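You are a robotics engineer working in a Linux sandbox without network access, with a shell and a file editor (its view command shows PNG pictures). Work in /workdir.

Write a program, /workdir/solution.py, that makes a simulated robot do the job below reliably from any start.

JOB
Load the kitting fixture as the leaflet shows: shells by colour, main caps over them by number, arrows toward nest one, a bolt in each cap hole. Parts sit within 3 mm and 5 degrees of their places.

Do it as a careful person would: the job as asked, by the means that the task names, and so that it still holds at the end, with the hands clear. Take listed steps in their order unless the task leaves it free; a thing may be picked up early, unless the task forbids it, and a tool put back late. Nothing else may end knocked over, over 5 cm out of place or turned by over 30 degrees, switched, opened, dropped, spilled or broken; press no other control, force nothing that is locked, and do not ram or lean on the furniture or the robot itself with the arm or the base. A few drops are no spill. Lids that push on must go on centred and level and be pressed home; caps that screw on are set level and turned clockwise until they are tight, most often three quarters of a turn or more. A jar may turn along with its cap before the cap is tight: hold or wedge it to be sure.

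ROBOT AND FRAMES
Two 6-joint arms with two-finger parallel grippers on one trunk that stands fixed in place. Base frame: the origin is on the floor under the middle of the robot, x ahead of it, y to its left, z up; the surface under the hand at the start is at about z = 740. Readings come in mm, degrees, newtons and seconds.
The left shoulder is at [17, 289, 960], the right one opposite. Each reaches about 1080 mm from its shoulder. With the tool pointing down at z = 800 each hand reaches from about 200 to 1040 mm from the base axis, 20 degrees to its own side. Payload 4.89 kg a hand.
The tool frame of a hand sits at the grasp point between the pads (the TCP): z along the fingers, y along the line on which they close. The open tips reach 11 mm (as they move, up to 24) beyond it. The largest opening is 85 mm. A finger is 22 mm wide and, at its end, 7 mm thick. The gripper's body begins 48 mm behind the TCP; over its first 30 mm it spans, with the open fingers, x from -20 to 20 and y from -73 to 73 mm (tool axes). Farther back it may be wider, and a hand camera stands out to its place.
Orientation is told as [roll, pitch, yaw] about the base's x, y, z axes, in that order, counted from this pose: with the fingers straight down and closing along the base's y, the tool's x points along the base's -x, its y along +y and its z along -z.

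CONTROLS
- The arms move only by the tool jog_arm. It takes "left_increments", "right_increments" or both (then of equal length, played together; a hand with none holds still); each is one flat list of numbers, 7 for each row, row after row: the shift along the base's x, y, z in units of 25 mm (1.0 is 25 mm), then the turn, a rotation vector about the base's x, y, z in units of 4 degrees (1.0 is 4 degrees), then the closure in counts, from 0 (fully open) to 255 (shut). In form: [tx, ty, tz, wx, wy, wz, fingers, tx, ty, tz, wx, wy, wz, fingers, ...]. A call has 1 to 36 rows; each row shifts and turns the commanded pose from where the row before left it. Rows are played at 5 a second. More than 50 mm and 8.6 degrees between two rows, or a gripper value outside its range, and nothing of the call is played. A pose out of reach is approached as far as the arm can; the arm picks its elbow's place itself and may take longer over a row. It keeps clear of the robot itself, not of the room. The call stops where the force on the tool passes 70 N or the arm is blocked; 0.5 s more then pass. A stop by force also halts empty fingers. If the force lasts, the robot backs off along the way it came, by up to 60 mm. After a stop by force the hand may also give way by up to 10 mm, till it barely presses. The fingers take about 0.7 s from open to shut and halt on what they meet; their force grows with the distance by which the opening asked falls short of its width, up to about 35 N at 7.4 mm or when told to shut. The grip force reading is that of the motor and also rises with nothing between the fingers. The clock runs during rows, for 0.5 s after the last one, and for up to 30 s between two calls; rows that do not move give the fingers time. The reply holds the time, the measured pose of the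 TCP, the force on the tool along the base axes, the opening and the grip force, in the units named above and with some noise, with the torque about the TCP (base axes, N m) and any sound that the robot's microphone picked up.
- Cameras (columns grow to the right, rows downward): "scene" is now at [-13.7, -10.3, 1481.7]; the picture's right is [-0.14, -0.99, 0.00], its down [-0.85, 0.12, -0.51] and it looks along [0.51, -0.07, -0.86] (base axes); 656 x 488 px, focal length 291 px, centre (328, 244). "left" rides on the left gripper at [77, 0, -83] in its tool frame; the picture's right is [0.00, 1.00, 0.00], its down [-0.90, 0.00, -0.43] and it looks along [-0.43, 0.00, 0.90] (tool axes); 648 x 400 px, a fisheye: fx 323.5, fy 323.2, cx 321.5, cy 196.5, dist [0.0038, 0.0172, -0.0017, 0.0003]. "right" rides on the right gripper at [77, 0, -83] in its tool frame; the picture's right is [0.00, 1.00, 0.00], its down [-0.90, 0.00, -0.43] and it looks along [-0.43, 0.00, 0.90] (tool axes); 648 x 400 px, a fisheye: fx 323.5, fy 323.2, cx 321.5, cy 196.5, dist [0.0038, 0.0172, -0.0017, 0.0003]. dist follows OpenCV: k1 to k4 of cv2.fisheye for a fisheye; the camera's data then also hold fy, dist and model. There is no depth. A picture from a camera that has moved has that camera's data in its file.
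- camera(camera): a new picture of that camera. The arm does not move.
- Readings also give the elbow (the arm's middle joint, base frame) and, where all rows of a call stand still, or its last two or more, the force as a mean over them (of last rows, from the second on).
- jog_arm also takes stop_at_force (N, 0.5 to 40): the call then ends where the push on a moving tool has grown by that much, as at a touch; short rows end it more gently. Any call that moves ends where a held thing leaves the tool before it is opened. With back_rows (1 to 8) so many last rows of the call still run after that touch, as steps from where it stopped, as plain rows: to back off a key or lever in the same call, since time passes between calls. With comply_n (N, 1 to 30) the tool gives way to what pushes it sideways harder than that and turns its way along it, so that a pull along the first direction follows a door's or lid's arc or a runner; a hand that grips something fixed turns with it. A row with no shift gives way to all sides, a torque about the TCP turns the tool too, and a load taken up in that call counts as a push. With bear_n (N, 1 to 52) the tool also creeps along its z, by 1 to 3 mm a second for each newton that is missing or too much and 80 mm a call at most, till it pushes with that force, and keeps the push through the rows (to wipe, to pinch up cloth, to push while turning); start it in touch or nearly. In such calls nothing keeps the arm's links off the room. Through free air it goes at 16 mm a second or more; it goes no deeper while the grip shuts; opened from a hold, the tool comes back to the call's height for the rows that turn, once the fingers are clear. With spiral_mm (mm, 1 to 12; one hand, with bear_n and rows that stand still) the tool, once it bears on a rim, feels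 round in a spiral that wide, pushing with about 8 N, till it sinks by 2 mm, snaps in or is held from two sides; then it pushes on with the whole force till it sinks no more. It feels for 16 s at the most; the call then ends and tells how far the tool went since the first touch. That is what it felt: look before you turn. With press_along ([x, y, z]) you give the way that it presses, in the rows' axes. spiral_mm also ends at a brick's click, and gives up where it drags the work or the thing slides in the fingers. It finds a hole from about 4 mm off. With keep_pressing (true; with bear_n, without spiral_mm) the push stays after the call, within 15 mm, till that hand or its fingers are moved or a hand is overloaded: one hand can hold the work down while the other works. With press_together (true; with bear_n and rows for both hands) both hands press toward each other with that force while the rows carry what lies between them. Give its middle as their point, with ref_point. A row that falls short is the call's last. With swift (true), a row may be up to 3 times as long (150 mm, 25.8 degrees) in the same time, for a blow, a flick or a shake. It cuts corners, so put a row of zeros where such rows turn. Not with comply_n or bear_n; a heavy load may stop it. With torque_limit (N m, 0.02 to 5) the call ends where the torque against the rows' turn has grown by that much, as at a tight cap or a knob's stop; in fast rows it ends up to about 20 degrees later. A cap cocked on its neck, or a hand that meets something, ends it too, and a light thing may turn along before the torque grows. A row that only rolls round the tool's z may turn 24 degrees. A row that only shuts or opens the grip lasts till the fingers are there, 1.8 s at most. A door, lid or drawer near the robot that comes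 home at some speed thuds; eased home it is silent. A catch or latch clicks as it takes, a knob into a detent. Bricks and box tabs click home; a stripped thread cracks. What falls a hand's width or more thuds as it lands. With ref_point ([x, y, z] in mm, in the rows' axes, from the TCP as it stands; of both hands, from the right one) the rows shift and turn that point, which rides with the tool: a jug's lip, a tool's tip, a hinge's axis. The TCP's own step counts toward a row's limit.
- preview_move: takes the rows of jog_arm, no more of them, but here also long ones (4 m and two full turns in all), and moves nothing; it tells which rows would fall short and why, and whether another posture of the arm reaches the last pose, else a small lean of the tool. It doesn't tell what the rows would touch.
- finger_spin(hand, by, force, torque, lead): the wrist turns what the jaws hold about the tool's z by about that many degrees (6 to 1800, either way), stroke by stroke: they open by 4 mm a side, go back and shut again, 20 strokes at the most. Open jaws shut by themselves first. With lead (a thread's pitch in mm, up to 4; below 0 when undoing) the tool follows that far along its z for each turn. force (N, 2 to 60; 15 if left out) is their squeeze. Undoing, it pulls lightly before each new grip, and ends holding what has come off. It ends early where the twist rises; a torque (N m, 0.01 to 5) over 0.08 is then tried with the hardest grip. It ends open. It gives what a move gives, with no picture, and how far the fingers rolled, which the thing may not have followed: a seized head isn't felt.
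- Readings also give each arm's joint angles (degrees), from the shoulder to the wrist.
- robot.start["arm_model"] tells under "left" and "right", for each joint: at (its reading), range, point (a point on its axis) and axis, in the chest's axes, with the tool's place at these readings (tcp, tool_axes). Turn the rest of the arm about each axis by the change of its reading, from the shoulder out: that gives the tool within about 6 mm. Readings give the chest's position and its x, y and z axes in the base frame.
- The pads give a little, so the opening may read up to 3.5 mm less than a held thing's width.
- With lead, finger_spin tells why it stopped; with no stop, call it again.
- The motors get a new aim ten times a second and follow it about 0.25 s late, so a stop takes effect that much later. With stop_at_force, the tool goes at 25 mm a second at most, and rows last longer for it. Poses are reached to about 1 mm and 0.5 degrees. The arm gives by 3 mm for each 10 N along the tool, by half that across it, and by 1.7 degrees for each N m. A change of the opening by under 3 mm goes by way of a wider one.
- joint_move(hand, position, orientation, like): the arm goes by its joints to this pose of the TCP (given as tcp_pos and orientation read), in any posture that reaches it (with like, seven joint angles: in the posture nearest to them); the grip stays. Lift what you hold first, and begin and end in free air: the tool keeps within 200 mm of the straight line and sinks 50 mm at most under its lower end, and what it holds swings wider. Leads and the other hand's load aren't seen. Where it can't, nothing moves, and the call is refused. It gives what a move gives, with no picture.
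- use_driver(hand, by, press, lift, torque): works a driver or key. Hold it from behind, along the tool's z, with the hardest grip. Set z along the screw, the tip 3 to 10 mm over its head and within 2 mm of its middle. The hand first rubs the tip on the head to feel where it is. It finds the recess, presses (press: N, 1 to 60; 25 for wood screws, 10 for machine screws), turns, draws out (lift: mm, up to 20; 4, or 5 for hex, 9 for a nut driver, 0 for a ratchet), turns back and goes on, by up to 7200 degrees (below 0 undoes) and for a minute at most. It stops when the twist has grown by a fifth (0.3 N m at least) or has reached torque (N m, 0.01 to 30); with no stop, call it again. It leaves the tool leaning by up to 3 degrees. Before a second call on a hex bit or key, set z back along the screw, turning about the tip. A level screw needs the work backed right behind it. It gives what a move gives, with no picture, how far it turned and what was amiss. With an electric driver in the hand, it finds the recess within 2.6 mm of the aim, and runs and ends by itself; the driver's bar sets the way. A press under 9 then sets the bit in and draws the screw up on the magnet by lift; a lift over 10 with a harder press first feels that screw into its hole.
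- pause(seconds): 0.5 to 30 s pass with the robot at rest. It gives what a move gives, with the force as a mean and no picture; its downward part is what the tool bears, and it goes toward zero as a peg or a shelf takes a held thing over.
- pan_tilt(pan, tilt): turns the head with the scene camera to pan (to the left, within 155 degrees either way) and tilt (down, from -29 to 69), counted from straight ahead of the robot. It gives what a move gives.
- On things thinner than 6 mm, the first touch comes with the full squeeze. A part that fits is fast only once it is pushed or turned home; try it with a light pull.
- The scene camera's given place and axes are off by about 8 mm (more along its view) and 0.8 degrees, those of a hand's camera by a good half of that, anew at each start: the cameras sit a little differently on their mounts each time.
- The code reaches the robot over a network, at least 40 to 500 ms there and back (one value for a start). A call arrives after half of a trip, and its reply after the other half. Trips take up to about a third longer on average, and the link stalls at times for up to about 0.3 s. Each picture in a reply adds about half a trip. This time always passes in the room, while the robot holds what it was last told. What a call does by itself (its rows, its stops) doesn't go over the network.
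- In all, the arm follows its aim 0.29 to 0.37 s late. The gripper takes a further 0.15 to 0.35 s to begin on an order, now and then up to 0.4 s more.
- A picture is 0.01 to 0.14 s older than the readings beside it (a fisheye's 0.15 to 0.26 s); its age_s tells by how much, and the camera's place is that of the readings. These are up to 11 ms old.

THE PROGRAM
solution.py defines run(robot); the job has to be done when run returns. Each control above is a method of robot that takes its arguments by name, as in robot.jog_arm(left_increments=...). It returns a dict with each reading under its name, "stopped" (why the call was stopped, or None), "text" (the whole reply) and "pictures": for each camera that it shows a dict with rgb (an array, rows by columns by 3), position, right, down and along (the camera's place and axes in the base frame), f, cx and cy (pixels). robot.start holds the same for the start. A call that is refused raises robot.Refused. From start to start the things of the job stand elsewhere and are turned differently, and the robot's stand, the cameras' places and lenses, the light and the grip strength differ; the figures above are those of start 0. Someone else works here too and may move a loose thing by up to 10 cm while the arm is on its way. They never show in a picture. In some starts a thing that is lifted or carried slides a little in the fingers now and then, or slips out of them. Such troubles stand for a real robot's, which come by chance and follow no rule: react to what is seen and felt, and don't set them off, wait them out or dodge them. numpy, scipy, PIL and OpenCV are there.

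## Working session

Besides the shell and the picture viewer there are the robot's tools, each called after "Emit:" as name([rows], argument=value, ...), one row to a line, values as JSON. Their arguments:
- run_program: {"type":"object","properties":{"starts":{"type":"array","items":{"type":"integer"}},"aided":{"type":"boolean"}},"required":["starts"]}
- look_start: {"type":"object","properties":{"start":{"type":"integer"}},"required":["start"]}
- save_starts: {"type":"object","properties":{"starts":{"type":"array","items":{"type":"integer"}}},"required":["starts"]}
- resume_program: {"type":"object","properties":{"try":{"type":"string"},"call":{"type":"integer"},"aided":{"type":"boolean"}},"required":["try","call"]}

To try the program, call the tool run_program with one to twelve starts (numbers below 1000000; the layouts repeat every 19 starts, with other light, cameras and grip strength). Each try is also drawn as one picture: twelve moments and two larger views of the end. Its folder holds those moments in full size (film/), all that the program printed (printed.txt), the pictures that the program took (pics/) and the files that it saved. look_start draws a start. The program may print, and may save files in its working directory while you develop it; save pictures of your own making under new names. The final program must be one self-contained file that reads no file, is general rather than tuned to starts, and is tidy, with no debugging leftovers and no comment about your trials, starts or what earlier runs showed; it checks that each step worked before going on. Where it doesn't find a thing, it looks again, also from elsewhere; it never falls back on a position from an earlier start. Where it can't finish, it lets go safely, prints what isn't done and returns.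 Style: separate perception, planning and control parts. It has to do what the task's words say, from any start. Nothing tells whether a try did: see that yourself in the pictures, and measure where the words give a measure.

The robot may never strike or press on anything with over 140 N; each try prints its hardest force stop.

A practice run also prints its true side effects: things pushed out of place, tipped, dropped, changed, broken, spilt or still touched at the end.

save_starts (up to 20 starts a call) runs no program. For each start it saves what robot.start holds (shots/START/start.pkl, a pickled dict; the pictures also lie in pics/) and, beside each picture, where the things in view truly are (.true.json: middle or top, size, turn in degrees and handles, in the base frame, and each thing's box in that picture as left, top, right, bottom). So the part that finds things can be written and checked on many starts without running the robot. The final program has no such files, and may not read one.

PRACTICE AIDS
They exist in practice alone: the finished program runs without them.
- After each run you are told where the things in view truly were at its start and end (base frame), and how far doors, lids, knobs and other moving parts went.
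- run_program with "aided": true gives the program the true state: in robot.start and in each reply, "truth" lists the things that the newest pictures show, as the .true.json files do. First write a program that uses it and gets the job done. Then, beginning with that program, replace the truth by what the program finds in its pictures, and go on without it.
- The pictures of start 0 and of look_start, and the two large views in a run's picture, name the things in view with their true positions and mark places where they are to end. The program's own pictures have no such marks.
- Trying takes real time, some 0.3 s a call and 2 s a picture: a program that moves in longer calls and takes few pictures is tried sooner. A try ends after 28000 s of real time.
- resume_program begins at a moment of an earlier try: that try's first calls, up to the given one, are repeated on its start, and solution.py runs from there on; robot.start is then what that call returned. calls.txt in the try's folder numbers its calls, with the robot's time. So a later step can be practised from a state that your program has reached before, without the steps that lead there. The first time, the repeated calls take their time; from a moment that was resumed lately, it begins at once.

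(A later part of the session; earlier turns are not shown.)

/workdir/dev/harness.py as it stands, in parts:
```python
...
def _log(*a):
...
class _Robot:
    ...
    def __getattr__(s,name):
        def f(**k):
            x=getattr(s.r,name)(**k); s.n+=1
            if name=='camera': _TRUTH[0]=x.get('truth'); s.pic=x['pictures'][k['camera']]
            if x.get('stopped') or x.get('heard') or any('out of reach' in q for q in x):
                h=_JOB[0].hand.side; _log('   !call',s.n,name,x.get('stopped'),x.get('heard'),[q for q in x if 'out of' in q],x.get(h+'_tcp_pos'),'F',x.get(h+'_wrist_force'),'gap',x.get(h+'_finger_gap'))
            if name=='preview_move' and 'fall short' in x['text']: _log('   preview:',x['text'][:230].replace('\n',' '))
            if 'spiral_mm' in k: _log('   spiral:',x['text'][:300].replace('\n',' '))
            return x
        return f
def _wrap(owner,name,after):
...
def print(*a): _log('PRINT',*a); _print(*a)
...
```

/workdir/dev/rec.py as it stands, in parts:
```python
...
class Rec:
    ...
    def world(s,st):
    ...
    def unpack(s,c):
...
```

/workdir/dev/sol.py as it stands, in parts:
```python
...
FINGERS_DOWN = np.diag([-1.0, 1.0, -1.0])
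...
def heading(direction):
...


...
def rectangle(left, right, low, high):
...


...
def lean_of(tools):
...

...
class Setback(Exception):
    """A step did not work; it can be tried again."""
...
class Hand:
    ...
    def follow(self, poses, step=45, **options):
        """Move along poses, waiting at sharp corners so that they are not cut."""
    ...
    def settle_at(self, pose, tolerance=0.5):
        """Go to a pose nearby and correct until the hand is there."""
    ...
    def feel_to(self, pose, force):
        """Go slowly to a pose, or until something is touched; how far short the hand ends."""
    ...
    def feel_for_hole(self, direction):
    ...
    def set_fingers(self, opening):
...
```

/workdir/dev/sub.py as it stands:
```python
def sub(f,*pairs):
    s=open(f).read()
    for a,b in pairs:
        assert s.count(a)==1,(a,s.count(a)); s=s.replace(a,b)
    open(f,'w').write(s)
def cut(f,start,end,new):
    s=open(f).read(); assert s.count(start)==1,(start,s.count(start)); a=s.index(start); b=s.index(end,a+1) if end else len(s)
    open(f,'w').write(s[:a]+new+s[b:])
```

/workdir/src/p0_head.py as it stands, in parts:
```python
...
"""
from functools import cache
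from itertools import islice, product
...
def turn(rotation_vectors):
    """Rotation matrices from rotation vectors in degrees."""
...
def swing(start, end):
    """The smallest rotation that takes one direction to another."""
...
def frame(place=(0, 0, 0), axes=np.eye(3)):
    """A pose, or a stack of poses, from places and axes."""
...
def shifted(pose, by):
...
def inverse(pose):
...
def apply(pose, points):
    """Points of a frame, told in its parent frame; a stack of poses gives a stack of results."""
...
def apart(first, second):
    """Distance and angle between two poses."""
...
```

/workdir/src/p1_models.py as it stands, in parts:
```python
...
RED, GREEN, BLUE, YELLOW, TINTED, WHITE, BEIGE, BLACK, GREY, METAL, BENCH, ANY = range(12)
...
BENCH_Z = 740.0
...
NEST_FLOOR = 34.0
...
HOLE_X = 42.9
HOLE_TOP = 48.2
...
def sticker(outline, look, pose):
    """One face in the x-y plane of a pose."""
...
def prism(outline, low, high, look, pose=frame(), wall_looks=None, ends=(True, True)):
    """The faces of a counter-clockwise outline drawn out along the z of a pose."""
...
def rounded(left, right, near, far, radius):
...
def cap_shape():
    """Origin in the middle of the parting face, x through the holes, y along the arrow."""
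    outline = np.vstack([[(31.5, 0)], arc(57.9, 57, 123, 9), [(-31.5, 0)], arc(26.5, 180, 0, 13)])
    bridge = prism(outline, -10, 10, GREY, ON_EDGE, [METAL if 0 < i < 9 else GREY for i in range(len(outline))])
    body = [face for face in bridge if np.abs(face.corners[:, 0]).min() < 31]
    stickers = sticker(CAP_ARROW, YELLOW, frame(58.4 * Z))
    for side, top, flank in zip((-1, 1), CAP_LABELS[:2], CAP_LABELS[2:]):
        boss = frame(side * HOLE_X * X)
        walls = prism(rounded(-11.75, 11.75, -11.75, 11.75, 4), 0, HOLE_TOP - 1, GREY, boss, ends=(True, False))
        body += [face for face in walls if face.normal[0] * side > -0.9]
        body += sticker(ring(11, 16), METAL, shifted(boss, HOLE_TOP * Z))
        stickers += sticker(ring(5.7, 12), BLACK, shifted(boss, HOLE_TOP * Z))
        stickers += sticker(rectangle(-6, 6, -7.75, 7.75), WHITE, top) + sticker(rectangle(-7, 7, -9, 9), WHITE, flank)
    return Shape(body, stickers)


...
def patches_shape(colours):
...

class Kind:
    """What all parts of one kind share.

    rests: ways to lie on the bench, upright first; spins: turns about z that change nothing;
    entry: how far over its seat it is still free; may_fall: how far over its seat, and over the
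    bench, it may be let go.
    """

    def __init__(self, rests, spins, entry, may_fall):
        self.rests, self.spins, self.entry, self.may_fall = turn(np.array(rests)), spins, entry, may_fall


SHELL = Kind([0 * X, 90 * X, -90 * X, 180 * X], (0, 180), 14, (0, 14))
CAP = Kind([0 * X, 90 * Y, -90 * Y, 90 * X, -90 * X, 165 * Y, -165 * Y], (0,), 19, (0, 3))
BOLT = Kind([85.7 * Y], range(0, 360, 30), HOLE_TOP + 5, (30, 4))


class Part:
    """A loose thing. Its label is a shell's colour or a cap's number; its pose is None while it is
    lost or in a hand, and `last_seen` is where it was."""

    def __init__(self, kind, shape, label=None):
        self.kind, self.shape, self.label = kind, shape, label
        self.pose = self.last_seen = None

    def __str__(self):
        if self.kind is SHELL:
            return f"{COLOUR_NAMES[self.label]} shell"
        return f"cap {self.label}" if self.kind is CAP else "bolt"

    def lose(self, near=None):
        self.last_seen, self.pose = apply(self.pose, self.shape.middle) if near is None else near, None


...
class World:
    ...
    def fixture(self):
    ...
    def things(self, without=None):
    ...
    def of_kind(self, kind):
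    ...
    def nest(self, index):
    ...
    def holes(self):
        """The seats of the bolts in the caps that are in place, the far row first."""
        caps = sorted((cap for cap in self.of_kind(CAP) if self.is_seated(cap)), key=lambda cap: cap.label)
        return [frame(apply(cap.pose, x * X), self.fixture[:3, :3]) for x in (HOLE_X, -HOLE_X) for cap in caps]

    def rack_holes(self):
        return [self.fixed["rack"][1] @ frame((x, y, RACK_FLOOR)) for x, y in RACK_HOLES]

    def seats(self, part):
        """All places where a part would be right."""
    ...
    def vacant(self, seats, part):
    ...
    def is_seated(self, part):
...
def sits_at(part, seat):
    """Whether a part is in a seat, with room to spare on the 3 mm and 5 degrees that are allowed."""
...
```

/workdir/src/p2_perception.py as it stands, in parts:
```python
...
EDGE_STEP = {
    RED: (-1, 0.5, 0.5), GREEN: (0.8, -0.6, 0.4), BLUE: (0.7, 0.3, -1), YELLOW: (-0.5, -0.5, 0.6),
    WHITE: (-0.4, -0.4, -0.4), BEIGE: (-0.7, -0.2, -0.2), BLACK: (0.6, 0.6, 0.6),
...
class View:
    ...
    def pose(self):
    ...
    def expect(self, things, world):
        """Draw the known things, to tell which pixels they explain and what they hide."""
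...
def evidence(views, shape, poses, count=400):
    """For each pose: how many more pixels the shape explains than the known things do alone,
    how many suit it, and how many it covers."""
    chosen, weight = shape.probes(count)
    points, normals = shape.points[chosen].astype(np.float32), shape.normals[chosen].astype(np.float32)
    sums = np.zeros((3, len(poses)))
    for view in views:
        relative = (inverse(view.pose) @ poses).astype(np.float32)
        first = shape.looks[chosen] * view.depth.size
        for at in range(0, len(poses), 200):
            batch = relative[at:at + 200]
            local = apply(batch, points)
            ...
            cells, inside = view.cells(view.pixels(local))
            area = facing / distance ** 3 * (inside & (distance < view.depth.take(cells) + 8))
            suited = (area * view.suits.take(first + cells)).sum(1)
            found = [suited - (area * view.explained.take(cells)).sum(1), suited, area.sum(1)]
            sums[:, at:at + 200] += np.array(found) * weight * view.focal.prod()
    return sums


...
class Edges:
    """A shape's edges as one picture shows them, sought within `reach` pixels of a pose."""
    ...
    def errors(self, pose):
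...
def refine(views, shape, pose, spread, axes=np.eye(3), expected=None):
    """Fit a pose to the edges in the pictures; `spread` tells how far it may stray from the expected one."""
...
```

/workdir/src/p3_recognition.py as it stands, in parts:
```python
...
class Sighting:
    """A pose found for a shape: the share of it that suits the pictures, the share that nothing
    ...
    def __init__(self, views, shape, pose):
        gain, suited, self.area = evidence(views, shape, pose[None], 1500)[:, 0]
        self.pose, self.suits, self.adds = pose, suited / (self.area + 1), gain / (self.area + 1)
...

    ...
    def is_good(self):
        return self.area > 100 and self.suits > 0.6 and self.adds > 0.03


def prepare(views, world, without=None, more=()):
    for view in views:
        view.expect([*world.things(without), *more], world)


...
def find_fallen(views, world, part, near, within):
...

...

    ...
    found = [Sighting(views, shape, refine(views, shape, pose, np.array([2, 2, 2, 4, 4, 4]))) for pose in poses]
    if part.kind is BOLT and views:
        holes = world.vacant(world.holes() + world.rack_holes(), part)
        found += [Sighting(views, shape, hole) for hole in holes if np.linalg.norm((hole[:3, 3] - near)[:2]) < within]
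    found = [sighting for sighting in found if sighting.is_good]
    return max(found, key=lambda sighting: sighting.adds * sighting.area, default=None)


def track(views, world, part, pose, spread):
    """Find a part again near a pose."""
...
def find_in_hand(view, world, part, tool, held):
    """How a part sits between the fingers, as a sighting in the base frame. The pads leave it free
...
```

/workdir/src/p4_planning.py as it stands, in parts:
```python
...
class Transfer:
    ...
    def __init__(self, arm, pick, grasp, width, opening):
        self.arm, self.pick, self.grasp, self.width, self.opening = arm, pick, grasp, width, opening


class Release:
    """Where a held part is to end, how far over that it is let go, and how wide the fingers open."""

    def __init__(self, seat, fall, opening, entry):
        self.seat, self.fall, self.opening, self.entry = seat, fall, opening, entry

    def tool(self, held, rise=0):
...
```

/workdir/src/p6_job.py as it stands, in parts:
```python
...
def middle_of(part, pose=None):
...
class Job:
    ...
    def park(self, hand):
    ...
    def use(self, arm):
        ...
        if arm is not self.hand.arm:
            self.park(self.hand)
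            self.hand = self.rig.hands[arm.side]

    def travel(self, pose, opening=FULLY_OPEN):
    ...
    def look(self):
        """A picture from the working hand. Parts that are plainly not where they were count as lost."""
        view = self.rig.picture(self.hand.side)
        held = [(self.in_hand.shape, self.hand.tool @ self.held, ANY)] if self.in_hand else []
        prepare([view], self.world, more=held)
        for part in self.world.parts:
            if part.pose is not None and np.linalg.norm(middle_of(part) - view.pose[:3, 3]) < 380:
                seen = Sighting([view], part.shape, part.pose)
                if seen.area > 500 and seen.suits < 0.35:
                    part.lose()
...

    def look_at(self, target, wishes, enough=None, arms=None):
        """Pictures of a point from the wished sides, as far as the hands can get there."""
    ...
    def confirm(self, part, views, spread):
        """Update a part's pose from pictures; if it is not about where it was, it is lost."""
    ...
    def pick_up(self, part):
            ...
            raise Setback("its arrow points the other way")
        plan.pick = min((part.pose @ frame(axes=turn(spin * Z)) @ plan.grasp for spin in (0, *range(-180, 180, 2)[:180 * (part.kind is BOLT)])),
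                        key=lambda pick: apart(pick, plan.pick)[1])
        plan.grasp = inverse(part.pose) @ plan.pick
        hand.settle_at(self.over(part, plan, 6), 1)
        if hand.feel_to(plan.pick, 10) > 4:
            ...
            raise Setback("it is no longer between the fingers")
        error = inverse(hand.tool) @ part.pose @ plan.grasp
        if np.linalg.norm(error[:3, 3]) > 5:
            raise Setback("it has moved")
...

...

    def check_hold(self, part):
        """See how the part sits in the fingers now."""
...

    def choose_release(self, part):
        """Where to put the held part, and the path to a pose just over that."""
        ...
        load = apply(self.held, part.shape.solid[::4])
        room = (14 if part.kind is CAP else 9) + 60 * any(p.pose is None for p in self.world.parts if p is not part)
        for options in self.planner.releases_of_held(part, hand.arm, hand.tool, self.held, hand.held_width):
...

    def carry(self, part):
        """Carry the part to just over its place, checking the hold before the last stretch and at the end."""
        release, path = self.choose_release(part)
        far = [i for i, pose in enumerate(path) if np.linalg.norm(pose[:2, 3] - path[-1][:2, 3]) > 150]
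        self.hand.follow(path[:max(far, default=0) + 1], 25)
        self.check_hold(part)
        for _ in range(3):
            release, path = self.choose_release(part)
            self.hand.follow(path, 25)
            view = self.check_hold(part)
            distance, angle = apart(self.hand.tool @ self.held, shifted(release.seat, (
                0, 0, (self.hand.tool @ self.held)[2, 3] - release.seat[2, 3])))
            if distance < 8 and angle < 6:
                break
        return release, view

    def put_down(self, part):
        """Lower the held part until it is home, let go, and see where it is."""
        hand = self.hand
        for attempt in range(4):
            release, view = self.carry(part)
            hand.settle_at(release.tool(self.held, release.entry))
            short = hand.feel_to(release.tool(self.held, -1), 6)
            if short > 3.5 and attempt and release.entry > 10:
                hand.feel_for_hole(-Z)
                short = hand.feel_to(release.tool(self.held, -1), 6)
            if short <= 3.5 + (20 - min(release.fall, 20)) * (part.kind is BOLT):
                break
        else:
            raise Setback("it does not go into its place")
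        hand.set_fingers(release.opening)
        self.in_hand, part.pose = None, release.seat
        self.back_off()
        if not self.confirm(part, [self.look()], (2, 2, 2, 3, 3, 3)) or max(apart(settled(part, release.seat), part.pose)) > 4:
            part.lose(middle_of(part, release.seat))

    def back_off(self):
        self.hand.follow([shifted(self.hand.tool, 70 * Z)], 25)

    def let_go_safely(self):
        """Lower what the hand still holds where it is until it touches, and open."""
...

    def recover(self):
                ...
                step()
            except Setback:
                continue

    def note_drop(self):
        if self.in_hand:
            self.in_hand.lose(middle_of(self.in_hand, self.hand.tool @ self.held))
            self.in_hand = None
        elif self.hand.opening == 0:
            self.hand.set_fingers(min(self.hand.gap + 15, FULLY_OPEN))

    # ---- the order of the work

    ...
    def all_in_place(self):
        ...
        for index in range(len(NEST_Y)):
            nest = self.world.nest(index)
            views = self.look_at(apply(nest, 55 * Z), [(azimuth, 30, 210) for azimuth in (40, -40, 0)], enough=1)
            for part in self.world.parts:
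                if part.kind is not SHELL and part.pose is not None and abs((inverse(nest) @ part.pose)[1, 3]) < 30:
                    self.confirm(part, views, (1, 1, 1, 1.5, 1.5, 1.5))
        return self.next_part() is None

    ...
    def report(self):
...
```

```bash
cd /workdir && python - <<'E'
import sys; sys.path.insert(0,'dev')
from sub import *
sub('src/p1_models.py',
("""        return [frame(apply(cap.pose, x * X), self.fixture[:3, :3]) for x in (HOLE_X, -HOLE_X) for cap in caps]
""","""        mouths = [apply(cap.pose, (x, 0, HOLE_TOP)) for x in (HOLE_X, -HOLE_X) for cap in caps]
        return [frame((x, y, BENCH_Z + NEST_FLOOR), self.fixture[:3, :3]) for x, y, _ in mouths]
"""),
("""    def rack_holes(self):""","""    def in_nest(self, index):
        parts = [part for part in self.parts if part.pose is not None]
        return [part for part in parts if np.all(np.abs((inverse(self.nest(index)) @ part.pose)[:2, 3]) < (60, 30))]

    def rack_holes(self):"""))
sub('src/p3_recognition.py',
("return self.area > 100 and self.suits > 0.6 and self.adds > 0.03","return self.area > 100 and self.suits > 0.6 and self.adds > 0"),
("def prepare(views, world, without=None, more=()):","def prepare(views, world, without=None):"),
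("view.expect([*world.things(without), *more], world)","view.expect(world.things(without), world)"),
("""    if part.kind is BOLT and views:
        holes = world.vacant(world.holes() + world.rack_holes(), part)
        found += [Sighting(views, shape, hole) for hole in holes if np.linalg.norm((hole[:3, 3] - near)[:2]) < within]
""","""    for seat in world.vacant(world.seats(part) + world.rack_holes() * (part.kind is BOLT), part):
        if views and np.linalg.norm((seat[:3, 3] - near)[:2]) < within:
            found.append(Sighting(views, shape, refine(views, shape, seat, np.array([1, 1, 0.3, 1, 1, 1]))))
"""))
f='src/p6_job.py'
sub(f,
("""        held = [(self.in_hand.shape, self.hand.tool @ self.held, ANY)] if self.in_hand else []
        prepare([view], self.world, more=held)
""","""        if self.in_hand:
            seen = find_in_hand(view, self.world, self.in_hand, self.hand.tool, self.held)
            if seen.is_good:
                self.held = inverse(self.hand.tool) @ seen.pose
            view.grippers.append((self.in_hand.shape, self.hand.tool @ self.held, ANY))
        prepare([view], self.world)
"""),
('''        """A picture from the working hand. Parts that are plainly not where they were count as lost."""''',
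'''        """A picture from the working hand. It tells how a held part sits in the fingers now; parts that
        are plainly not where they were count as lost."""'''),
("""        plan.pick = min((part.pose @ frame(axes=turn(spin * Z)) @ plan.grasp for spin in (0, *range(-180, 180, 2)[:180 * (part.kind is BOLT)])),
                        key=lambda pick: apart(pick, plan.pick)[1])
        plan.grasp = inverse(part.pose) @ plan.pick
""","""        plan.aim_at(part)
"""),
("""        error = inverse(hand.tool) @ part.pose @ plan.grasp
""","""        plan.aim_at(part)
        error = inverse(hand.tool) @ plan.pick
"""),
)
cut(f,"    def check_hold(self, part):","    def choose_release","")
cut(f,"    def carry(self, part):","    def let_go_safely",'''    def carry(self, part):
        """Carry the part to just over its place, checking the hold before the last stretch and at the end."""
        hand = self.hand
        release, path = self.choose_release(part)
        far = [i for i, pose in enumerate(path) if np.linalg.norm(pose[:2, 3] - path[-1][:2, 3]) > 150]
        hand.follow(path[:max(far, default=0) + 1], 25)
        self.look()
        for _ in range(3):
            release, path = self.choose_release(part)
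            hand.follow(path, 25)
            view = self.look()
            error = release.tool(self.held) @ inverse(hand.tool)
            if np.linalg.norm((apply(error, hand.tool[:3, 3]) - hand.tool[:3, 3])[:2]) < 8 > apart(frame(), error)[1]:
                break
        if part.kind is BOLT:
            self.aim_at_hole(release, view)
        return release

    def aim_at_hole(self, release, view):
        """Measure the cap under a bolt once more, in the picture that shows the bolt over it."""
        for cap in self.world.of_kind(CAP):
            if self.world.is_seated(cap) and apart(cap.pose, release.seat)[0] < HOLE_X + 5:
                seen = track([view], self.world, cap, cap.pose, (0.7, 0.7, 0.1, 0.2, 0.2, 0.5))
                if seen.is_good:
                    mouth = apply(inverse(cap.pose) @ release.seat, HOLE_TOP * Z)
                    release.seat = shifted(release.seat, (apply(seen.pose, mouth) - apply(cap.pose, mouth)) * (1, 1, 0))

    def put_down(self, part):
        """Lower the held part until it is home, let go, and see where it is."""
        hand, push = self.hand, part.kind.push
        for attempt in range(4):
            release = self.carry(part)
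            hand.settle_at(release.tool(self.held, release.entry))
            short = hand.feel_to(release.tool(self.held, -1), push)
            if short > 3.5 and attempt and release.entry > 10:
                hand.feel_for_hole(-Z)
                short = hand.feel_to(release.tool(self.held, -1), push)
            if short <= 3.5 + (20 - min(release.fall, 20)) * (part.kind is BOLT):
                break
        else:
            raise Setback("it does not go into its place")
        hand.set_fingers(release.opening)
        self.in_hand, part.pose = None, release.seat
        self.back_off()
        if not (self.confirm(part, [self.look()], (2, 2, 0.3, 3, 3, 3)) and sits_at(part, release.seat)):
            part.lose(middle_of(part, release.seat))

    def back_off(self):
        rise = min(70, BENCH_Z + 220 - self.hand.tool[2, 3])
        if rise > 0:
            self.hand.follow([shifted(self.hand.tool, rise * Z)], 25)

''')
sub(f,("""            nest = self.world.nest(index)
            views = self.look_at(apply(nest, 55 * Z), [(azimuth, 30, 210) for azimuth in (40, -40, 0)], enough=1)
            for part in self.world.parts:
                if part.kind is not SHELL and part.pose is not None and abs((inverse(nest) @ part.pose)[1, 3]) < 30:
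                    self.confirm(part, views, (1, 1, 1, 1.5, 1.5, 1.5))
""","""            target = apply(self.world.nest(index), 55 * Z)
            views = self.look_at(target, [(azimuth, 30, 210) for azimuth in (40, -40, 0)], enough=1)
            for part in self.world.in_nest(index):
                if part.kind is not SHELL:
                    self.confirm(part, views, (1, 1, 0.3, 1.5, 1.5, 1.5))
"""),
("""        self.park(self.hand)
        self.report()
""","""        with suppress(Setback):
            self.park(self.hand)
        self.report()
"""),
("""            try:
                step()
            except Setback:
                continue
""","""            with suppress(Setback):
                step()
"""),
("room = (14 if part.kind is CAP else 9) + 60","room = 14 + 60"))
sub('src/p0_head.py',("from functools","from contextlib import suppress\nfrom functools"))
sub('src/p4_planning.py',
("""        self.arm, self.pick, self.grasp, self.width, self.opening = arm, pick, grasp, width, opening
""","""        self.arm, self.pick, self.grasp, self.width, self.opening = arm, pick, grasp, width, opening

    def aim_at(self, part):
        \"\"\"Follow the part to where it is now. On a bolt, which is round, the hand keeps its side.\"\"\"
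        if part.kind is BOLT:
            was = self.pick @ inverse(self.grasp)
            self.grasp = frame(axes=part.pose[:3, :3].T @ swing(was[:3, 2], part.pose[:3, 2]) @ was[:3, :3]) @ self.grasp
        self.pick = part.pose @ self.grasp
"""))
cut('src/p1_models.py',"class Kind:","class Part:",'''class Kind:
    """What all parts of one kind share.

    rests: ways to lie on the bench, upright first; spins: turns about z that change nothing;
    entry: how far over its seat it is still free; may_fall: how far over its seat, and over the
    bench, it may be let go; push: the force that is enough to bring it home.
    """

    def __init__(self, rests, spins, entry, may_fall, push):
        self.rests, self.spins, self.entry = turn(np.array(rests)), spins, entry
        self.may_fall, self.push = may_fall, push


SHELL = Kind([0 * X, 90 * X, -90 * X, 180 * X], (0, 180), 14, (0, 14), 6)
CAP = Kind([0 * X, 90 * Y, -90 * Y, 90 * X, -90 * X, 165 * Y, -165 * Y], (0,), 19, (0, 3), 12)
BOLT = Kind([85.7 * Y], range(0, 360, 30), HOLE_TOP + 5, (30, 4), 6)


''')
sub('dev/harness.py',("x.get('stopped'),x.get('heard')","(x.get('stopped') or '')[:80].replace('the force on the tool changed by as much as was ask','touch'),x.get('heard')"),
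("if x.get('stopped') or x.get('heard')","if (x.get('stopped') and 'as was asked' not in x['stopped']) or x.get('heard')"),
("            if 'spiral_mm' in k: _log('   spiral:',x['text'][:300].replace('\\n',' '))\n",""))
E
python dev/build.py dev/harness.py
```

```text
(no output)
```

Emit:
run_program(starts=[0,3,5], aided=true)

```text
start 0: the program ran to its end; ended at 572 s after 344 calls; force stops 0; side effects: none; picture: runs/012_start0/film.png
truly, at the start (base frame, mm): blue bearing shell middle [336.0, 129.0, 753.0], turned -54.0 degrees; main cap middle [356.0, 208.0, 769.0], turned -96.0 degrees; flange bolt middle [315.0, -417.0, 794.0], turned -90.0 degrees; flange bolt middle [370.0, -417.0, 794.0], turned -73.0 degrees; red bearing shell middle [260.0, -182.0, 753.0], turned 72.0 degrees; main cap middle [470.0, 331.0, 769.0], turned -91.0 degrees; flange bolt middle [425.0, -417.0, 794.0], turned -56.0 degrees; flange bolt middle [480.0, -417.0, 794.0], turned -39.0 degrees; green bearing shell middle [343.0, -46.0, 753.0], turned -152.0 degrees; main cap middle [720.0, 252.0, 769.0], turned -13.0 degrees; flange bolt middle [535.0, -417.0, 794.0], turned -22.0 degrees; flange bolt middle [315.0, -473.0, 794.0], turned -5.0 degrees; red bearing shell middle [265.0, -125.0, 753.0], turned 101.0 degrees; main cap middle [274.0, 302.0, 769.0], turned 174.0 degrees; flange bolt middle [370.0, -473.0, 794.0], turned 12.0 degrees; flange bolt middle [425.0, -473.0, 794.0], turned 29.0 degrees
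truly, at the end (base frame, mm): blue bearing shell middle [485.0, 86.0, 787.0], turned -90.0 degrees; main cap middle [356.0, 208.0, 769.0], turned -96.0 degrees; flange bolt middle [315.0, -417.0, 794.0], turned -90.0 degrees; flange bolt middle [370.0, -417.0, 794.0], turned -73.0 degrees; red bearing shell middle [485.0, -193.0, 787.0], turned 90.0 degrees; main cap middle [470.0, 331.0, 769.0], turned -91.0 degrees; flange bolt middle [425.0, -417.0, 794.0], turned -56.0 degrees; flange bolt middle [480.0, -417.0, 794.0], turned -39.0 degrees; green bearing shell middle [485.0, -100.0, 787.0], turned -90.0 degrees; main cap middle [720.0, 252.0, 769.0], turned -13.0 degrees; flange bolt middle [535.0, -417.0, 794.0], turned -22.0 degrees; flange bolt middle [315.0, -473.0, 794.0], turned -5.0 degrees; red bearing shell middle [485.0, -6.0, 787.0], turned 90.0 degrees; main cap middle [485.0, -193.0, 803.0], turned -90.0 degrees; flange bolt middle [370.0, -473.0, 794.0], turned 12.0 degrees; flange bolt middle [425.0, -473.0, 794.0], turned 29.0 degrees
red shell: it has moved
red shell: the fingers did not get hold of it
red shell: no way to grip it was found
red shell: no way to grip it was found
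red shell: no way to grip it was found
red shell: no way to grip it was found
red shell: no way to grip it was found
red shell: no way to grip it was found
red shell: no way to grip it was found
red shell: no way to grip it was found
red shell: no way to grip it was found
Stopped: the red shell could not be put in place
Not in place: red shell, yellow shell, cap 1, cap 2, cap 3, bolt, bolt, bolt, bolt, bolt, bolt, bolt, bolt, bolt, bolt
clock 572.1 calls 344 pics 85 cpu 60

start 3: the program ran to its end; ended at 552 s after 333 calls; force stops 0; side effects: none; picture: runs/012_start3/film.png
truly, at the start (base frame, mm): blue bearing shell middle [377.0, 171.0, 753.0], turned -60.0 degrees; main cap middle [528.0, 437.0, 769.0], turned -14.0 degrees; flange bolt middle [415.0, -217.0, 794.0], turned -90.0 degrees; flange bolt middle [470.0, -217.0, 794.0], turned -73.0 degrees; red bearing shell middle [403.0, -116.0, 753.0], turned 5.0 degrees; main cap middle [648.0, 547.0, 769.0], turned -12.0 degrees; flange bolt middle [525.0, -217.0, 794.0], turned -56.0 degrees; flange bolt middle [580.0, -217.0, 794.0], turned -39.0 degrees; green bearing shell middle [385.0, 310.0, 753.0], turned 34.0 degrees; main cap middle [778.0, 409.0, 769.0], turned -110.0 degrees; flange bolt middle [635.0, -217.0, 794.0], turned -22.0 degrees; flange bolt middle [415.0, -273.0, 794.0], turned -5.0 degrees; red bearing shell middle [434.0, 105.0, 753.0], turned -94.0 degrees; main cap middle [378.0, 493.0, 769.0], turned 25.0 degrees; flange bolt middle [470.0, -273.0, 794.0], turned 12.0 degrees; flange bolt middle [525.0, -273.0, 794.0], turned 29.0 degrees
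truly, at the end (base frame, mm): blue bearing shell middle [585.0, 286.0, 787.0], turned -90.0 degrees; main cap middle [528.0, 437.0, 769.0], turned -14.0 degrees; flange bolt middle [415.0, -217.0, 794.0], turned -90.0 degrees; flange bolt middle [470.0, -217.0, 794.0], turned -73.0 degrees; main cap middle [648.0, 547.0, 769.0], turned -12.0 degrees; flange bolt middle [525.0, -217.0, 794.0], turned -56.0 degrees; flange bolt middle [580.0, -217.0, 794.0], turned -39.0 degrees; green bearing shell middle [585.0, 100.0, 787.0], turned -89.0 degrees; main cap middle [778.0, 409.0, 769.0], turned -110.0 degrees; flange bolt middle [635.0, -217.0, 794.0], turned -22.0 degrees; flange bolt middle [415.0, -273.0, 794.0], turned -5.0 degrees; red bearing shell middle [585.0, 193.0, 787.0], turned -90.0 degrees; main cap middle [586.0, 7.0, 803.0], turned -90.0 degrees; flange bolt middle [470.0, -273.0, 794.0], turned 12.0 degrees; flange bolt middle [525.0, -273.0, 794.0], turned 29.0 degrees; yellow bearing shell middle [585.0, -86.0, 787.0], turned -90.0 degrees
green shell: it is not where it was
red shell: no way to grip it was found
red shell: no way to grip it was found
red shell: no way to grip it was found
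red shell: no way to grip it was found
red shell: no way to grip it was found
red shell: no way to grip it was found
red shell: no way to grip it was found
red shell: no way to grip it was found
red shell: no way to grip it was found
red shell: no way to grip it was found
red shell: no way to grip it was found
red shell: no way to grip it was found
Stopped: the red shell could not be put in place
Not in place: red shell, yellow shell, cap 1, cap 2, cap 3, bolt, bolt, bolt, bolt, bolt, bolt, bolt, bolt, bolt, bolt
clock 552.1 calls 333 pics 82 cpu 60

start 5: the program ran to its end; ended at 560 s after 309 calls; force stops 0; side effects: none; picture: runs/012_start5/film.png
truly, at the start (base frame, mm): blue bearing shell middle [384.0, 43.0, 753.0], turned -35.0 degrees; main cap middle [481.0, 274.0, 769.0], turned 2.0 degrees; flange bolt middle [415.0, -367.0, 794.0], turned -90.0 degrees; flange bolt middle [470.0, -367.0, 794.0], turned -73.0 degrees; red bearing shell middle [386.0, -207.0, 753.0], turned -155.0 degrees; main cap middle [630.0, 336.0, 769.0], turned -9.0 degrees; flange bolt middle [525.0, -367.0, 794.0], turned -56.0 degrees; flange bolt middle [580.0, -367.0, 794.0], turned -39.0 degrees; green bearing shell middle [433.0, 169.0, 753.0], turned 100.0 degrees; main cap middle [748.0, 269.0, 769.0], turned -17.0 degrees; flange bolt middle [635.0, -367.0, 794.0], turned -22.0 degrees; flange bolt middle [415.0, -423.0, 794.0], turned -5.0 degrees; red bearing shell middle [410.0, -31.0, 753.0], turned 146.0 degrees; main cap middle [390.0, 285.0, 769.0], turned 176.0 degrees; flange bolt middle [470.0, -423.0, 794.0], turned 12.0 degrees; flange bolt middle [525.0, -423.0, 794.0], turned 29.0 degrees
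truly, at the end (base frame, mm): blue bearing shell middle [585.0, 136.0, 787.0], turned -90.0 degrees; main cap middle [481.0, 274.0, 769.0], turned 2.0 degrees; flange bolt middle [415.0, -367.0, 794.0], turned -90.0 degrees; flange bolt middle [470.0, -367.0, 794.0], turned -73.0 degrees; red bearing shell middle [585.0, -143.0, 787.0], turned 90.0 degrees; main cap middle [630.0, 336.0, 769.0], turned -9.0 degrees; flange bolt middle [525.0, -367.0, 794.0], turned -56.0 degrees; flange bolt middle [580.0, -367.0, 794.0], turned -39.0 degrees; green bearing shell middle [585.0, -50.0, 787.0], turned 90.0 degrees; main cap middle [748.0, 269.0, 769.0], turned -17.0 degrees; flange bolt middle [635.0, -367.0, 794.0], turned -22.0 degrees; flange bolt middle [415.0, -423.0, 794.0], turned -5.0 degrees; red bearing shell middle [585.0, 44.0, 787.0], turned 90.0 degrees; main cap middle [585.0, -143.0, 803.0], turned -90.0 degrees; flange bolt middle [470.0, -423.0, 794.0], turned 12.0 degrees; flange bolt middle [525.0, -423.0, 794.0], turned 29.0 degrees
red shell: no way to grip it was found
red shell: no way to grip it was found
red shell: no way to grip it was found
red shell: no way to grip it was found
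red shell: no way to grip it was found
red shell: no way to grip it was found
red shell: no way to grip it was found
red shell: no way to grip it was found
red shell: no way to grip it was found
red shell: no way to grip it was found
red shell: no way to grip it was found
red shell: no way to grip it was found
Stopped: the red shell could not be put in place
Not in place: red shell, yellow shell, cap 1, cap 2, cap 3, bolt, bolt, bolt, bolt, bolt, bolt, bolt, bolt, bolt, bolt
clock 559.4 calls 309 pics 83 cpu 61
```

```bash
cd /workdir && grep -n -B6 -A6 "LOST" runs/012_start5/log.txt | cut -c1-190 | head -50; grep -n "LOST" runs/012_start[03]/log.txt
```

```text
63- 232.4    find_in_hand green shell [38] [ 449.8   21.2  769.2   -1.1   -0.6 -177.8] s0.86 a0.37 e0.59 n15068 slide [ 0.8  0.6 -1.8  0.3  0.9  0. ] TRUE d=[-2.1  0.3  1.4] yaw=93.0 tilt=1 
64- 232.4    release [ -0.   0.  34.   0.   0. 180.] tool [586.  -50.1 808.7   1.1  -0. ] fall 0.0 n 21 0.1s
65- 236.2    find_in_hand green shell [39] [ 586.5  -49.4  810.2    2.1    0.4 -179.9] s0.91 a0.43 e0.68 n14537 slide [-1.1 -0.   2.3 -0.  -1.6  0.1] TRUE d=[ 0.2  0.5 -0.5] yaw=91.0 tilt=1 
66- 238.2    settle [-0.3 -0.3 -0.2]
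67- 239.9    feel [-0.  -0.3  1.1] F [-0.3, 0.9, 1.0]
68- 243.9    track green shell [40] [584.1 -50.6 774.    0.3   6.9 179.7] s0.99 a0.66 e0.52 n7031 d [-0.5 -0.  -0.  -4.4  0.2 -0.2] TRUE d=[-0.8  0.4  0.2] yaw=90.0 tilt=0 0.1s
69: 243.9    LOST green shell in put_down [584.7 -49.5 787.2]
70- 262.5    find_fallen green shell [41, 42, 43] [584.3 -49.9 774.6   0.1  -0.7   0.2] s0.96 a0.63 e0.70 n7980  TRUE d=[-0.9  0.1  0.8] yaw=90.0 tilt=0 2.4s
71- 287.7    find_fallen green shell [44, 45, 46] [584.6 -49.9 774.7   0.6  -1.    0.2] s0.97 a0.64 e0.60 n18526  TRUE d=[-0.6 -0.   0.9] yaw=90.0 tilt=0 2.0s
72- 287.7 transfer red shell call 165 ('right', '[ 385.6 -206.4  776.4    0.   115.8]', 19, 39) 0.7s
73- 294.8    track red shell [47] [ 386.  -206.6  740.3    0.1   -0.5  115. ] s0.97 a0.64 e0.91 n8069 d [ 0.3 -0.3  0.3  0.4 -0.2 -0.8] TRUE d=[-0.1  0.3  0.5] yaw=-155.0 tilt=0 0.1s
74- 296.9    settle [0.1 0.5 0.3]
75- 298.9    feel [-0.7 -0.4  0.6] F [0.4, -1.2, -0.3]
--
123- 414.6    track cap 4 [65] [390.2 286.9 740.8   0.5   0.4 -93.9] s0.83 a0.49 e0.66 n28988 d [ 0.3  0.4  0.8  0.5 -0.1  0. ] TRUE d=[0.2 1.6 0.8] yaw=176.0 tilt=0 0.1s
124- 417.4    close 24 24.1 20.2 call 246
125- 417.4    release [ -0. -93.  34.   0.   0.  -0.] tool [ 585.5 -142.5  821.8    0.1   -0. ] fall 0.0 n 68 0.1s
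126- 423.0    find_in_hand cap 4 [66] [447.9 -73.6 779.5  -0.4   1.9 -10.9] s0.83 a0.26 e0.62 n26338 slide [-0.6  0.6  6.2  0.2  1.9 -0. ] TRUE d=[-1.1  0.5  0.4] yaw=-101.0 tilt=1 0.1s
127- 423.0    release [ -0. -93.  34.   0.   0.  -0.] tool [ 584.8 -143.1  828.     1.8   -0. ] fall 0.0 n 20 0.1s
128- 427.1    find_in_hand cap 4 [67] [ 583.8 -141.9  815.2    0.     0.4    0.2] s0.86 a0.12 e0.66 n26502 slide [-0.2  0.1 -0.4  0.1  0.4  0. ] TRUE d=[-2.   1.   1.2] yaw=-90.0 tilt=1 0.2s
129: 427.1    LOST red shell in look [ 585.  -142.8  787.4]
130: 427.1    LOST yellow shell in look [ 585.  -234.9  787.3]
131- 429.1    settle [ 0.  -0.3 -0.4]
132- 430.8    feel [-1.  -0.3  9.4] F [-0.9, -0.6, -6.0]
133- 430.8    release [ -0. -93.  34.   0.   0.  -0.] tool [ 584.6 -143.2  827.5    2.2   -0. ] fall 0.0 n 2 0.1s
134- 433.1    find_in_hand cap 4 [68] [ 585.2 -142.8  864.6   -0.4   -2.3    0.2] s0.83 a0.08 e0.69 n26787 slide [ 1.2  0.3  0.   0.4 -2.2 -0. ] TRUE d=[-2.   0.4  1.5] yaw=-90.0 tilt=3 0.1s
135- 433.1    release [ -0. -93.  34.   0.   0.  -0.] tool [ 585.8 -143.6  827.5    0.7   -0. ] fall 0.0 n 2 0.1s
136- 435.3    find_in_hand cap 4 [69] [ 584.8 -142.8  864.9   -0.2   -0.2    0.1] s0.83 a0.07 e0.67 n26765 slide [-0.5 -0.2  0.2 -0.1 -0.   0. ] TRUE d=[-1.3  0.3  0.9] yaw=-90.0 tilt=1 0.1s
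runs/012_start0/log.txt:130: 381.5    LOST yellow shell in look [ 485.6 -286.8  787.3]
runs/012_start0/log.txt:135: 420.9    LOST red shell in look [ 485.3 -193.5  787.4]
runs/012_start0/log.txt:151: 505.6    LOST red shell in pick_up [ 547.3 -345.8  759.3]
runs/012_start3/log.txt:53: 197.6    LOST green shell in look [383.9 309.2 753.3]
runs/012_start3/log.txt:129: 415.2    LOST yellow shell in look [584.3 -85.9 787.4]
runs/012_start3/log.txt:141: 460.4    LOST red shell in look [584.    6.5 787.4]
```

```bash
cd /workdir && python - <<'E'
import sys; sys.path.insert(0,'dev')
from sub import *
sub('src/p1_models.py',
("""        walls = prism(rounded(-11.75, 11.75, -11.75, 11.75, 4), 0, HOLE_TOP - 1, GREY, boss, ends=(True, False))
        body += [face for face in walls if face.normal[0] * side > -0.9]
""","""        walls = prism(rounded(-11.75, 11.75, -11.75, 11.75, 4), 0, HOLE_TOP - 1, METAL, boss, [GREY] * 12, (False, True))
        body += [face for face in walls if face.normal[0] * side > -0.9]
        body += sticker(rectangle(-11.75, 11.75, -11.75, 11.75), METAL, boss @ frame(axes=FINGERS_DOWN))
"""))
sub('src/p2_perception.py',
("GREEN: (0.8, -0.6, 0.4)","GREEN: (1, -1, 0)"),
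("    how many suit it, and how many it covers.","    how many suit it, how many it covers, and how many it would if nothing hid it."),
("sums = np.zeros((3, len(poses)))","sums = np.zeros((4, len(poses)))"),
("""            area = facing / distance ** 3 * (inside & (distance < view.depth.take(cells) + 8))
""","""            whole = facing / (distance * distance * distance)
            area = whole * (inside & (distance < view.depth.take(cells) + 8))
"""),
("suited, area.sum(1)]","suited, area.sum(1), whole.sum(1)]"))
sub('src/p3_recognition.py',
("gain, suited, self.area = evidence(views, shape, pose[None], 1500)[:, 0]","gain, suited, self.area, whole = evidence(views, shape, pose[None], 1500)[:, 0]\n        self.shown = self.area / (whole + 1)"))
sub('src/p6_job.py',("if seen.area > 500 and seen.suits < 0.35:","if seen.area > 500 and seen.shown > 0.6 and seen.suits < 0.35:"))
E
python dev/build.py; cat > dev/h5.py <<'E'
from rec import *
import collections
KN={SHELL:'shell',CAP:'cap',BOLT:'bolt'}
for n in sys.argv[1:]:
  r=Rec(n); D=collections.defaultdict(list)
  print(n,'F',r.last['fixed']['fixture'][:2,3])
  for c in r.calls:
    if c[1] not in('track','find_in_hand') or len(c[2])!=1: continue
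    vs,w,p,a,T=r.unpack(c); v=vs[0]
    t=[t for t in v.truth or [] if KN[p.kind] in t['name'] and np.linalg.norm(apply(T,p.shape.middle)-t['centre'])<10]
    if not t: continue
    s=getattr(S,c[1])(v if c[1]=='find_in_hand' else vs,w,p,*a); m=apply(s.pose,p.shape.middle); d=np.linalg.norm(m-v.pose[:3,3])
    D[r.views[v.id][2],KN[p.kind],c[1] if c[1]!='track' else 'near' if d<135 else 'far'].append(np.r_[(m-t[0]['centre'])@v.tool[:3,:3],s.traced])
  for k in sorted(D): print('  ',k,len(D[k]),np.mean(D[k],0),np.std(D[k],0)[:3])
E
python dev/h5.py 012_start0 012_start3 012_start5 011_start0 011_start5; grep calibrate runs/01[12]*/log.txt | cut -c1-190
```

```text
012_start0 F [ 485.29 -100.25]
   ('left', 'cap', 'far') 3 [-0.06 -0.23 -0.18  0.77] [0.1  0.33 0.2 ]
   ('left', 'cap', 'find_in_hand') 2 [ 0.3  -0.16 -0.42  0.84] [0.01 0.1  0.1 ]
   ('right', 'cap', 'far') 4 [ 0.13  0.04 -0.02  0.7 ] [0.24 0.29 0.23]
   ('right', 'shell', 'far') 8 [-0.23 -0.33 -0.42  0.96] [0.32 0.41 0.09]
   ('right', 'shell', 'find_in_hand') 8 [-0.06  0.09 -0.12  0.89] [0.28 0.35 0.34]
   ('right', 'shell', 'near') 4 [ 0.17  0.05 -0.73  0.94] [0.15 0.42 0.04]
012_start3 F [584.44 100.11]
   ('left', 'cap', 'far') 6 [ 1.1   0.07 -0.18  0.7 ] [0.58 0.28 0.29]
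   ('left', 'cap', 'find_in_hand') 4 [ 2.31  0.31 -1.24  0.71] [0.24 0.24 0.09]
   ('left', 'cap', 'near') 1 [ 0.33  0.64 -0.82  0.7 ] [0. 0. 0.]
   ('left', 'shell', 'far') 8 [ 0.79  0.01 -0.46  0.92] [0.67 0.59 0.08]
   ('left', 'shell', 'find_in_hand') 8 [ 1.47  0.2  -0.48  0.84] [0.4  0.39 0.59]
   ('left', 'shell', 'near') 4 [ 0.84  0.42 -0.98  0.85] [0.79 0.79 0.2 ]
012_start5 F [584.69 -49.53]
   ('left', 'cap', 'far') 2 [ 0.9   0.04 -0.44  0.72] [0.21 0.18 0.32]
   ('left', 'cap', 'find_in_hand') 4 [ 1.46  0.51 -0.93  0.67] [0.38 0.31 0.42]
   ('left', 'cap', 'near') 1 [ 1.54  0.07 -0.74  0.61] [0. 0. 0.]
   ('right', 'cap', 'far') 4 [ 0.68  0.26 -0.42  0.68] [0.19 0.06 0.08]
   ('right', 'shell', 'far') 12 [ 0.33  0.3  -0.56  0.91] [0.37 0.29 0.23]
   ('right', 'shell', 'find_in_hand') 8 [ 0.42  0.54 -0.38  0.88] [0.41 0.14 0.31]
011_start0 F [ 485.3  -100.26]
   ('right', 'cap', 'far') 4 [0.1  0.06 0.   0.7 ] [0.22 0.3  0.18]
   ('right', 'shell', 'far') 9 [-0.06 -0.18 -0.66  0.95] [0.23 0.34 0.23]
   ('right', 'shell', 'find_in_hand') 8 [ 0.11 -0.06 -0.3   0.85] [0.33 0.34 0.35]
   ('right', 'shell', 'near') 4 [ 0.1  -0.   -0.73  0.92] [0.24 0.27 0.15]
011_start5 F [584.71 -49.49]
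   ('right', 'cap', 'far') 4 [ 0.77  0.2  -0.33  0.67] [0.13 0.2  0.02]
   ('right', 'shell', 'far') 13 [ 0.48  0.31 -0.73  0.93] [0.33 0.27 0.6 ]
   ('right', 'shell', 'find_in_hand') 12 [ 0.7   0.59 -0.83  0.86] [0.4  0.27 0.82]
   ('right', 'shell', 'near') 2 [ 0.36  0.5  -0.31  0.89] [0.31 0.06 0.49]
runs/011_start0/log.txt:  74.9 calibrate 12 [ 485.3 -100.3  740.     0.     0.     0. ] share 0.99 [[-3.09, -4.56, -2.83, -0.1, -0.25, -0.45], [0.38, -2.05, 7.13, 0.47, -0.03, 0.09], [0.0, 0
runs/011_start3/log.txt:  75.7 calibrate 12 [584.4 100.2 740.    0.    0.    0.2] share 0.99 [[1.31, -1.51, -2.73, 0.14, 0.39, 0.26], [0.06, 4.14, -2.56, -0.31, 0.57, 0.09], [0.0, 0.0, 0.0, 
runs/011_start5/log.txt:  78.3 calibrate 12 [584.7 -49.5 740.    0.    0.   -0. ] share 0.96 [[-0.56, 3.18, 6.42, 0.05, -0.05, 0.04], [-0.02, -0.72, -3.9, 0.44, -0.04, 0.02], [0.0, 0.0, 0.0,
runs/012_start0/log.txt:  76.6 calibrate 12 [ 485.3 -100.3  740.     0.     0.     0. ] share 1.00 [[-3.06, -4.51, -2.83, -0.09, -0.27, -0.44], [0.32, -2.07, 7.09, 0.47, -0.02, 0.1], [0.0, 0
runs/012_start3/log.txt:  75.2 calibrate 12 [584.4 100.1 740.    0.    0.    0.2] share 0.98 [[1.82, -0.67, -2.77, 0.35, 0.28, 0.29], [0.04, 4.15, -2.57, -0.32, 0.57, 0.11], [0.0, 0.0, 0.0, 
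runs/012_start5/log.txt:  78.1 calibrate 12 [584.7 -49.5 740.    0.    0.   -0. ] share 0.95 [[-0.38, 2.87, 6.57, -0.03, -0.08, 0.02], [-0.0, -0.73, -3.95, 0.42, -0.04, 0.03], [0.0, 0.0, 0.0
```

```bash
cd /workdir && cat > dev/h6.py <<'E'
from rec import *
r=Rec(sys.argv[1]); w=r.world(r.last); F=w.fixture; P=patches_shape([TINTED]*5)
for i in r.views:
    if i==0: continue
    v=r.view(i); ww=r.world(v.state if i>19 else r.views[20][6]); 
    if v.held: v.grippers.append((ww.parts[v.held[0]].shape,v.tool@v.held[1],ANY))
    prepare([v],ww); e=Edges(v,P,F,3)
    if e.weights.sum()<15: continue
    er=e.errors(F); W=e.weights*(abs(er)<3); A=np.c_[e.outward,np.ones(len(er))]
    x=np.linalg.lstsq(A*W[:,None],er*W,rcond=None)[0]; res=er-A@x
    print(i,r.views[i][2][0],'held' if v.held else '    ','age',r.views[i][3].get('age_s'),'dist %d yaw %d lean %d'%(np.median(np.linalg.norm(apply(F,e.points)-v.pose[:3,3],axis=1)),heading(-v.tool[:3,0]),lean_of(v.tool)),x,'rms %.2f'%np.sqrt((W*res**2).sum()/W.sum()),int(W.sum()))
E
python dev/h6.py 012_start3 | head -60
```

```text
1 r      age 0.188 dist 260 yaw 0 lean 0 [ 0.03 -0.    0.01] rms 0.19 131
2 r      age 0.189 dist 199 yaw 0 lean 20 [ 0.11  0.23 -0.05] rms 0.24 157
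3 r      age 0.185 dist 214 yaw -74 lean 4 [-0.03 -0.21 -0.01] rms 0.29 99
4 r      age 0.163 dist 223 yaw -130 lean 10 [-0.1   0.19 -0.03] rms 0.22 122
5 r      age 0.183 dist 251 yaw 70 lean 4 [-0.1  -0.05  0.01] rms 0.20 118
6 r      age 0.179 dist 231 yaw 19 lean 22 [ 0.09 -0.25 -0.07] rms 0.31 135
7 l      age 0.202 dist 259 yaw 0 lean 0 [-0.12  0.44  0.12] rms 0.23 130
8 l      age 0.203 dist 193 yaw 0 lean 0 [-0.04  0.19  0.15] rms 0.21 146
9 l      age 0.216 dist 240 yaw -75 lean 4 [-0.11 -0.15  0.09] rms 0.26 117
10 l      age 0.204 dist 220 yaw -129 lean 10 [ 0.36 -0.33  0.25] rms 0.58 97
11 l      age 0.217 dist 210 yaw 70 lean 4 [ 0.28 -0.06  0.11] rms 0.15 101
12 l      age 0.213 dist 211 yaw 19 lean 22 [-0.14 -0.19  0.03] rms 0.23 127
13 l      age 0.21 dist 537 yaw 0 lean 5 [ 0.19 -0.69  0.03] rms 0.44 40
14 l      age 0.208 dist 567 yaw 0 lean 5 [ 0.13 -0.51  0.13] rms 0.34 48
15 l      age 0.194 dist 442 yaw 0 lean 5 [ 0.03 -0.09  0.17] rms 0.28 75
16 l      age 0.212 dist 382 yaw 0 lean 5 [0.46 0.42 0.14] rms 0.22 98
17 r      age 0.184 dist 431 yaw 0 lean 5 [-0.3   0.63  0.02] rms 0.23 79
18 r      age 0.161 dist 529 yaw 0 lean 5 [-0.29  0.74 -0.09] rms 0.47 66
20 l      age 0.198 dist 257 yaw 0 lean 10 [-0.09 -0.66  0.03] rms 0.17 41
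21 l      age 0.194 dist 393 yaw 0 lean 10 [-0.16 -0.73  0.1 ] rms 0.45 28
24 l      age 0.211 dist 281 yaw 28 lean 0 [-0.13 -0.04  0.01] rms 0.18 75
25 l      age 0.194 dist 236 yaw 30 lean 0 [-0.32 -0.48 -0.14] rms 0.20 28
26 l held age 0.192 dist 219 yaw 11 lean 0 [-0.26 -0.26 -0.02] rms 0.27 76
27 l held age 0.207 dist 211 yaw 0 lean 1 [ 0.31 -0.42  0.08] rms 0.18 106
28 l      age 0.212 dist 245 yaw 0 lean 1 [ 0.29 -0.54  0.08] rms 0.20 102
29 l      age 0.195 dist 250 yaw -5 lean 0 [-0.26  0.45  0.04] rms 0.33 121
30 l      age 0.195 dist 241 yaw -3 lean 0 [-0.46 -0.14 -0.16] rms 0.41 86
31 l held age 0.205 dist 242 yaw -3 lean 0 [ 0.05  0.32 -0.  ] rms 0.31 117
32 l held age 0.202 dist 203 yaw 0 lean 1 [0.12 0.43 0.13] rms 0.20 145
33 l      age 0.205 dist 234 yaw 0 lean 1 [0.29 0.38 0.12] rms 0.22 136
34 l      age 0.214 dist 303 yaw -56 lean 0 [-0.63  0.07 -0.02] rms 0.24 21
35 l      age 0.213 dist 465 yaw 0 lean 10 [-0.06 -0.1   0.11] rms 0.24 65
36 l      age 0.214 dist 467 yaw -80 lean 4 [-0.31  0.32  0.05] rms 0.25 56
37 l      age 0.201 dist 333 yaw 80 lean 4 [ 0.29 -0.66  0.17] rms 0.17 55
38 l      age 0.19 dist 307 yaw 0 lean 0 [-0.   -0.42  0.03] rms 0.37 68
39 l      age 0.196 dist 265 yaw -100 lean 4 [-0.44  0.48  0.01] rms 0.21 61
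40 l      age 0.21 dist 193 yaw 99 lean 4 [ 0.11 -0.29  0.17] rms 0.19 77
41 l      age 0.208 dist 175 yaw 131 lean 0 [ 0.65 -0.34  0.15] rms 0.09 49
42 l      age 0.192 dist 125 yaw 131 lean 0 [ 0.32  0.14 -0.08] rms 0.17 48
43 l held age 0.209 dist 187 yaw 47 lean 0 [-0.24 -0.28 -0.02] rms 0.24 89
44 l held age 0.202 dist 212 yaw 0 lean 1 [0.03 0.7  0.08] rms 0.23 174
45 l      age 0.218 dist 240 yaw 0 lean 1 [0.04 0.71 0.11] rms 0.22 154
46 l      age 0.192 dist 200 yaw -85 lean 0 [1.17 1.28 0.07] rms 0.24 75
47 l      age 0.219 dist 159 yaw -85 lean 0 [ 1.15  1.61 -0.1 ] rms 0.34 83
48 l held age 0.211 dist 193 yaw -40 lean 0 [ 0.03  1.46 -0.04] rms 0.36 97
49 l held age 0.193 dist 205 yaw 0 lean 1 [0.3  1.72 0.09] rms 0.20 157
50 l      age 0.201 dist 239 yaw 0 lean 1 [0.47 1.21 0.14] rms 0.21 150
51 l      age 0.189 dist 306 yaw 7 lean 0 [-0.43  0.72  0.05] rms 0.30 80
52 l      age 0.202 dist 297 yaw 7 lean 0 [-1.08  0.79  0.05] rms 0.38 50
53 l held age 0.202 dist 280 yaw 5 lean 0 [-0.42  0.9  -0.03] rms 0.34 94
54 l held age 0.217 dist 203 yaw 0 lean 1 [0.43 1.67 0.12] rms 0.21 122
55 l      age 0.197 dist 250 yaw 0 lean 1 [0.4  1.59 0.14] rms 0.24 116
58 l held age 0.187 dist 283 yaw 10 lean 0 [-0.61  0.91  0.03] rms 0.27 94
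59 l held age 0.189 dist 211 yaw 0 lean 0 [0.11 1.83 0.11] rms 0.23 120
60 l held age 0.212 dist 205 yaw 0 lean 0 [0.43 1.6  0.12] rms 0.19 121
61 l held age 0.192 dist 207 yaw 0 lean 0 [0.43 1.63 0.19] rms 0.25 121
62 l      age 0.214 dist 255 yaw 0 lean 0 [0.26 1.32 0.13] rms 0.22 115
65 l held age 0.2 dist 262 yaw 9 lean 0 [-0.33  0.38  0.03] rms 0.26 102
66 l held age 0.209 dist 221 yaw 0 lean 0 [0.25 1.16 0.12] rms 0.24 162
67 l held age 0.215 dist 269 yaw 0 lean 1 [0.56 0.82 0.12] rms 0.20 135
```

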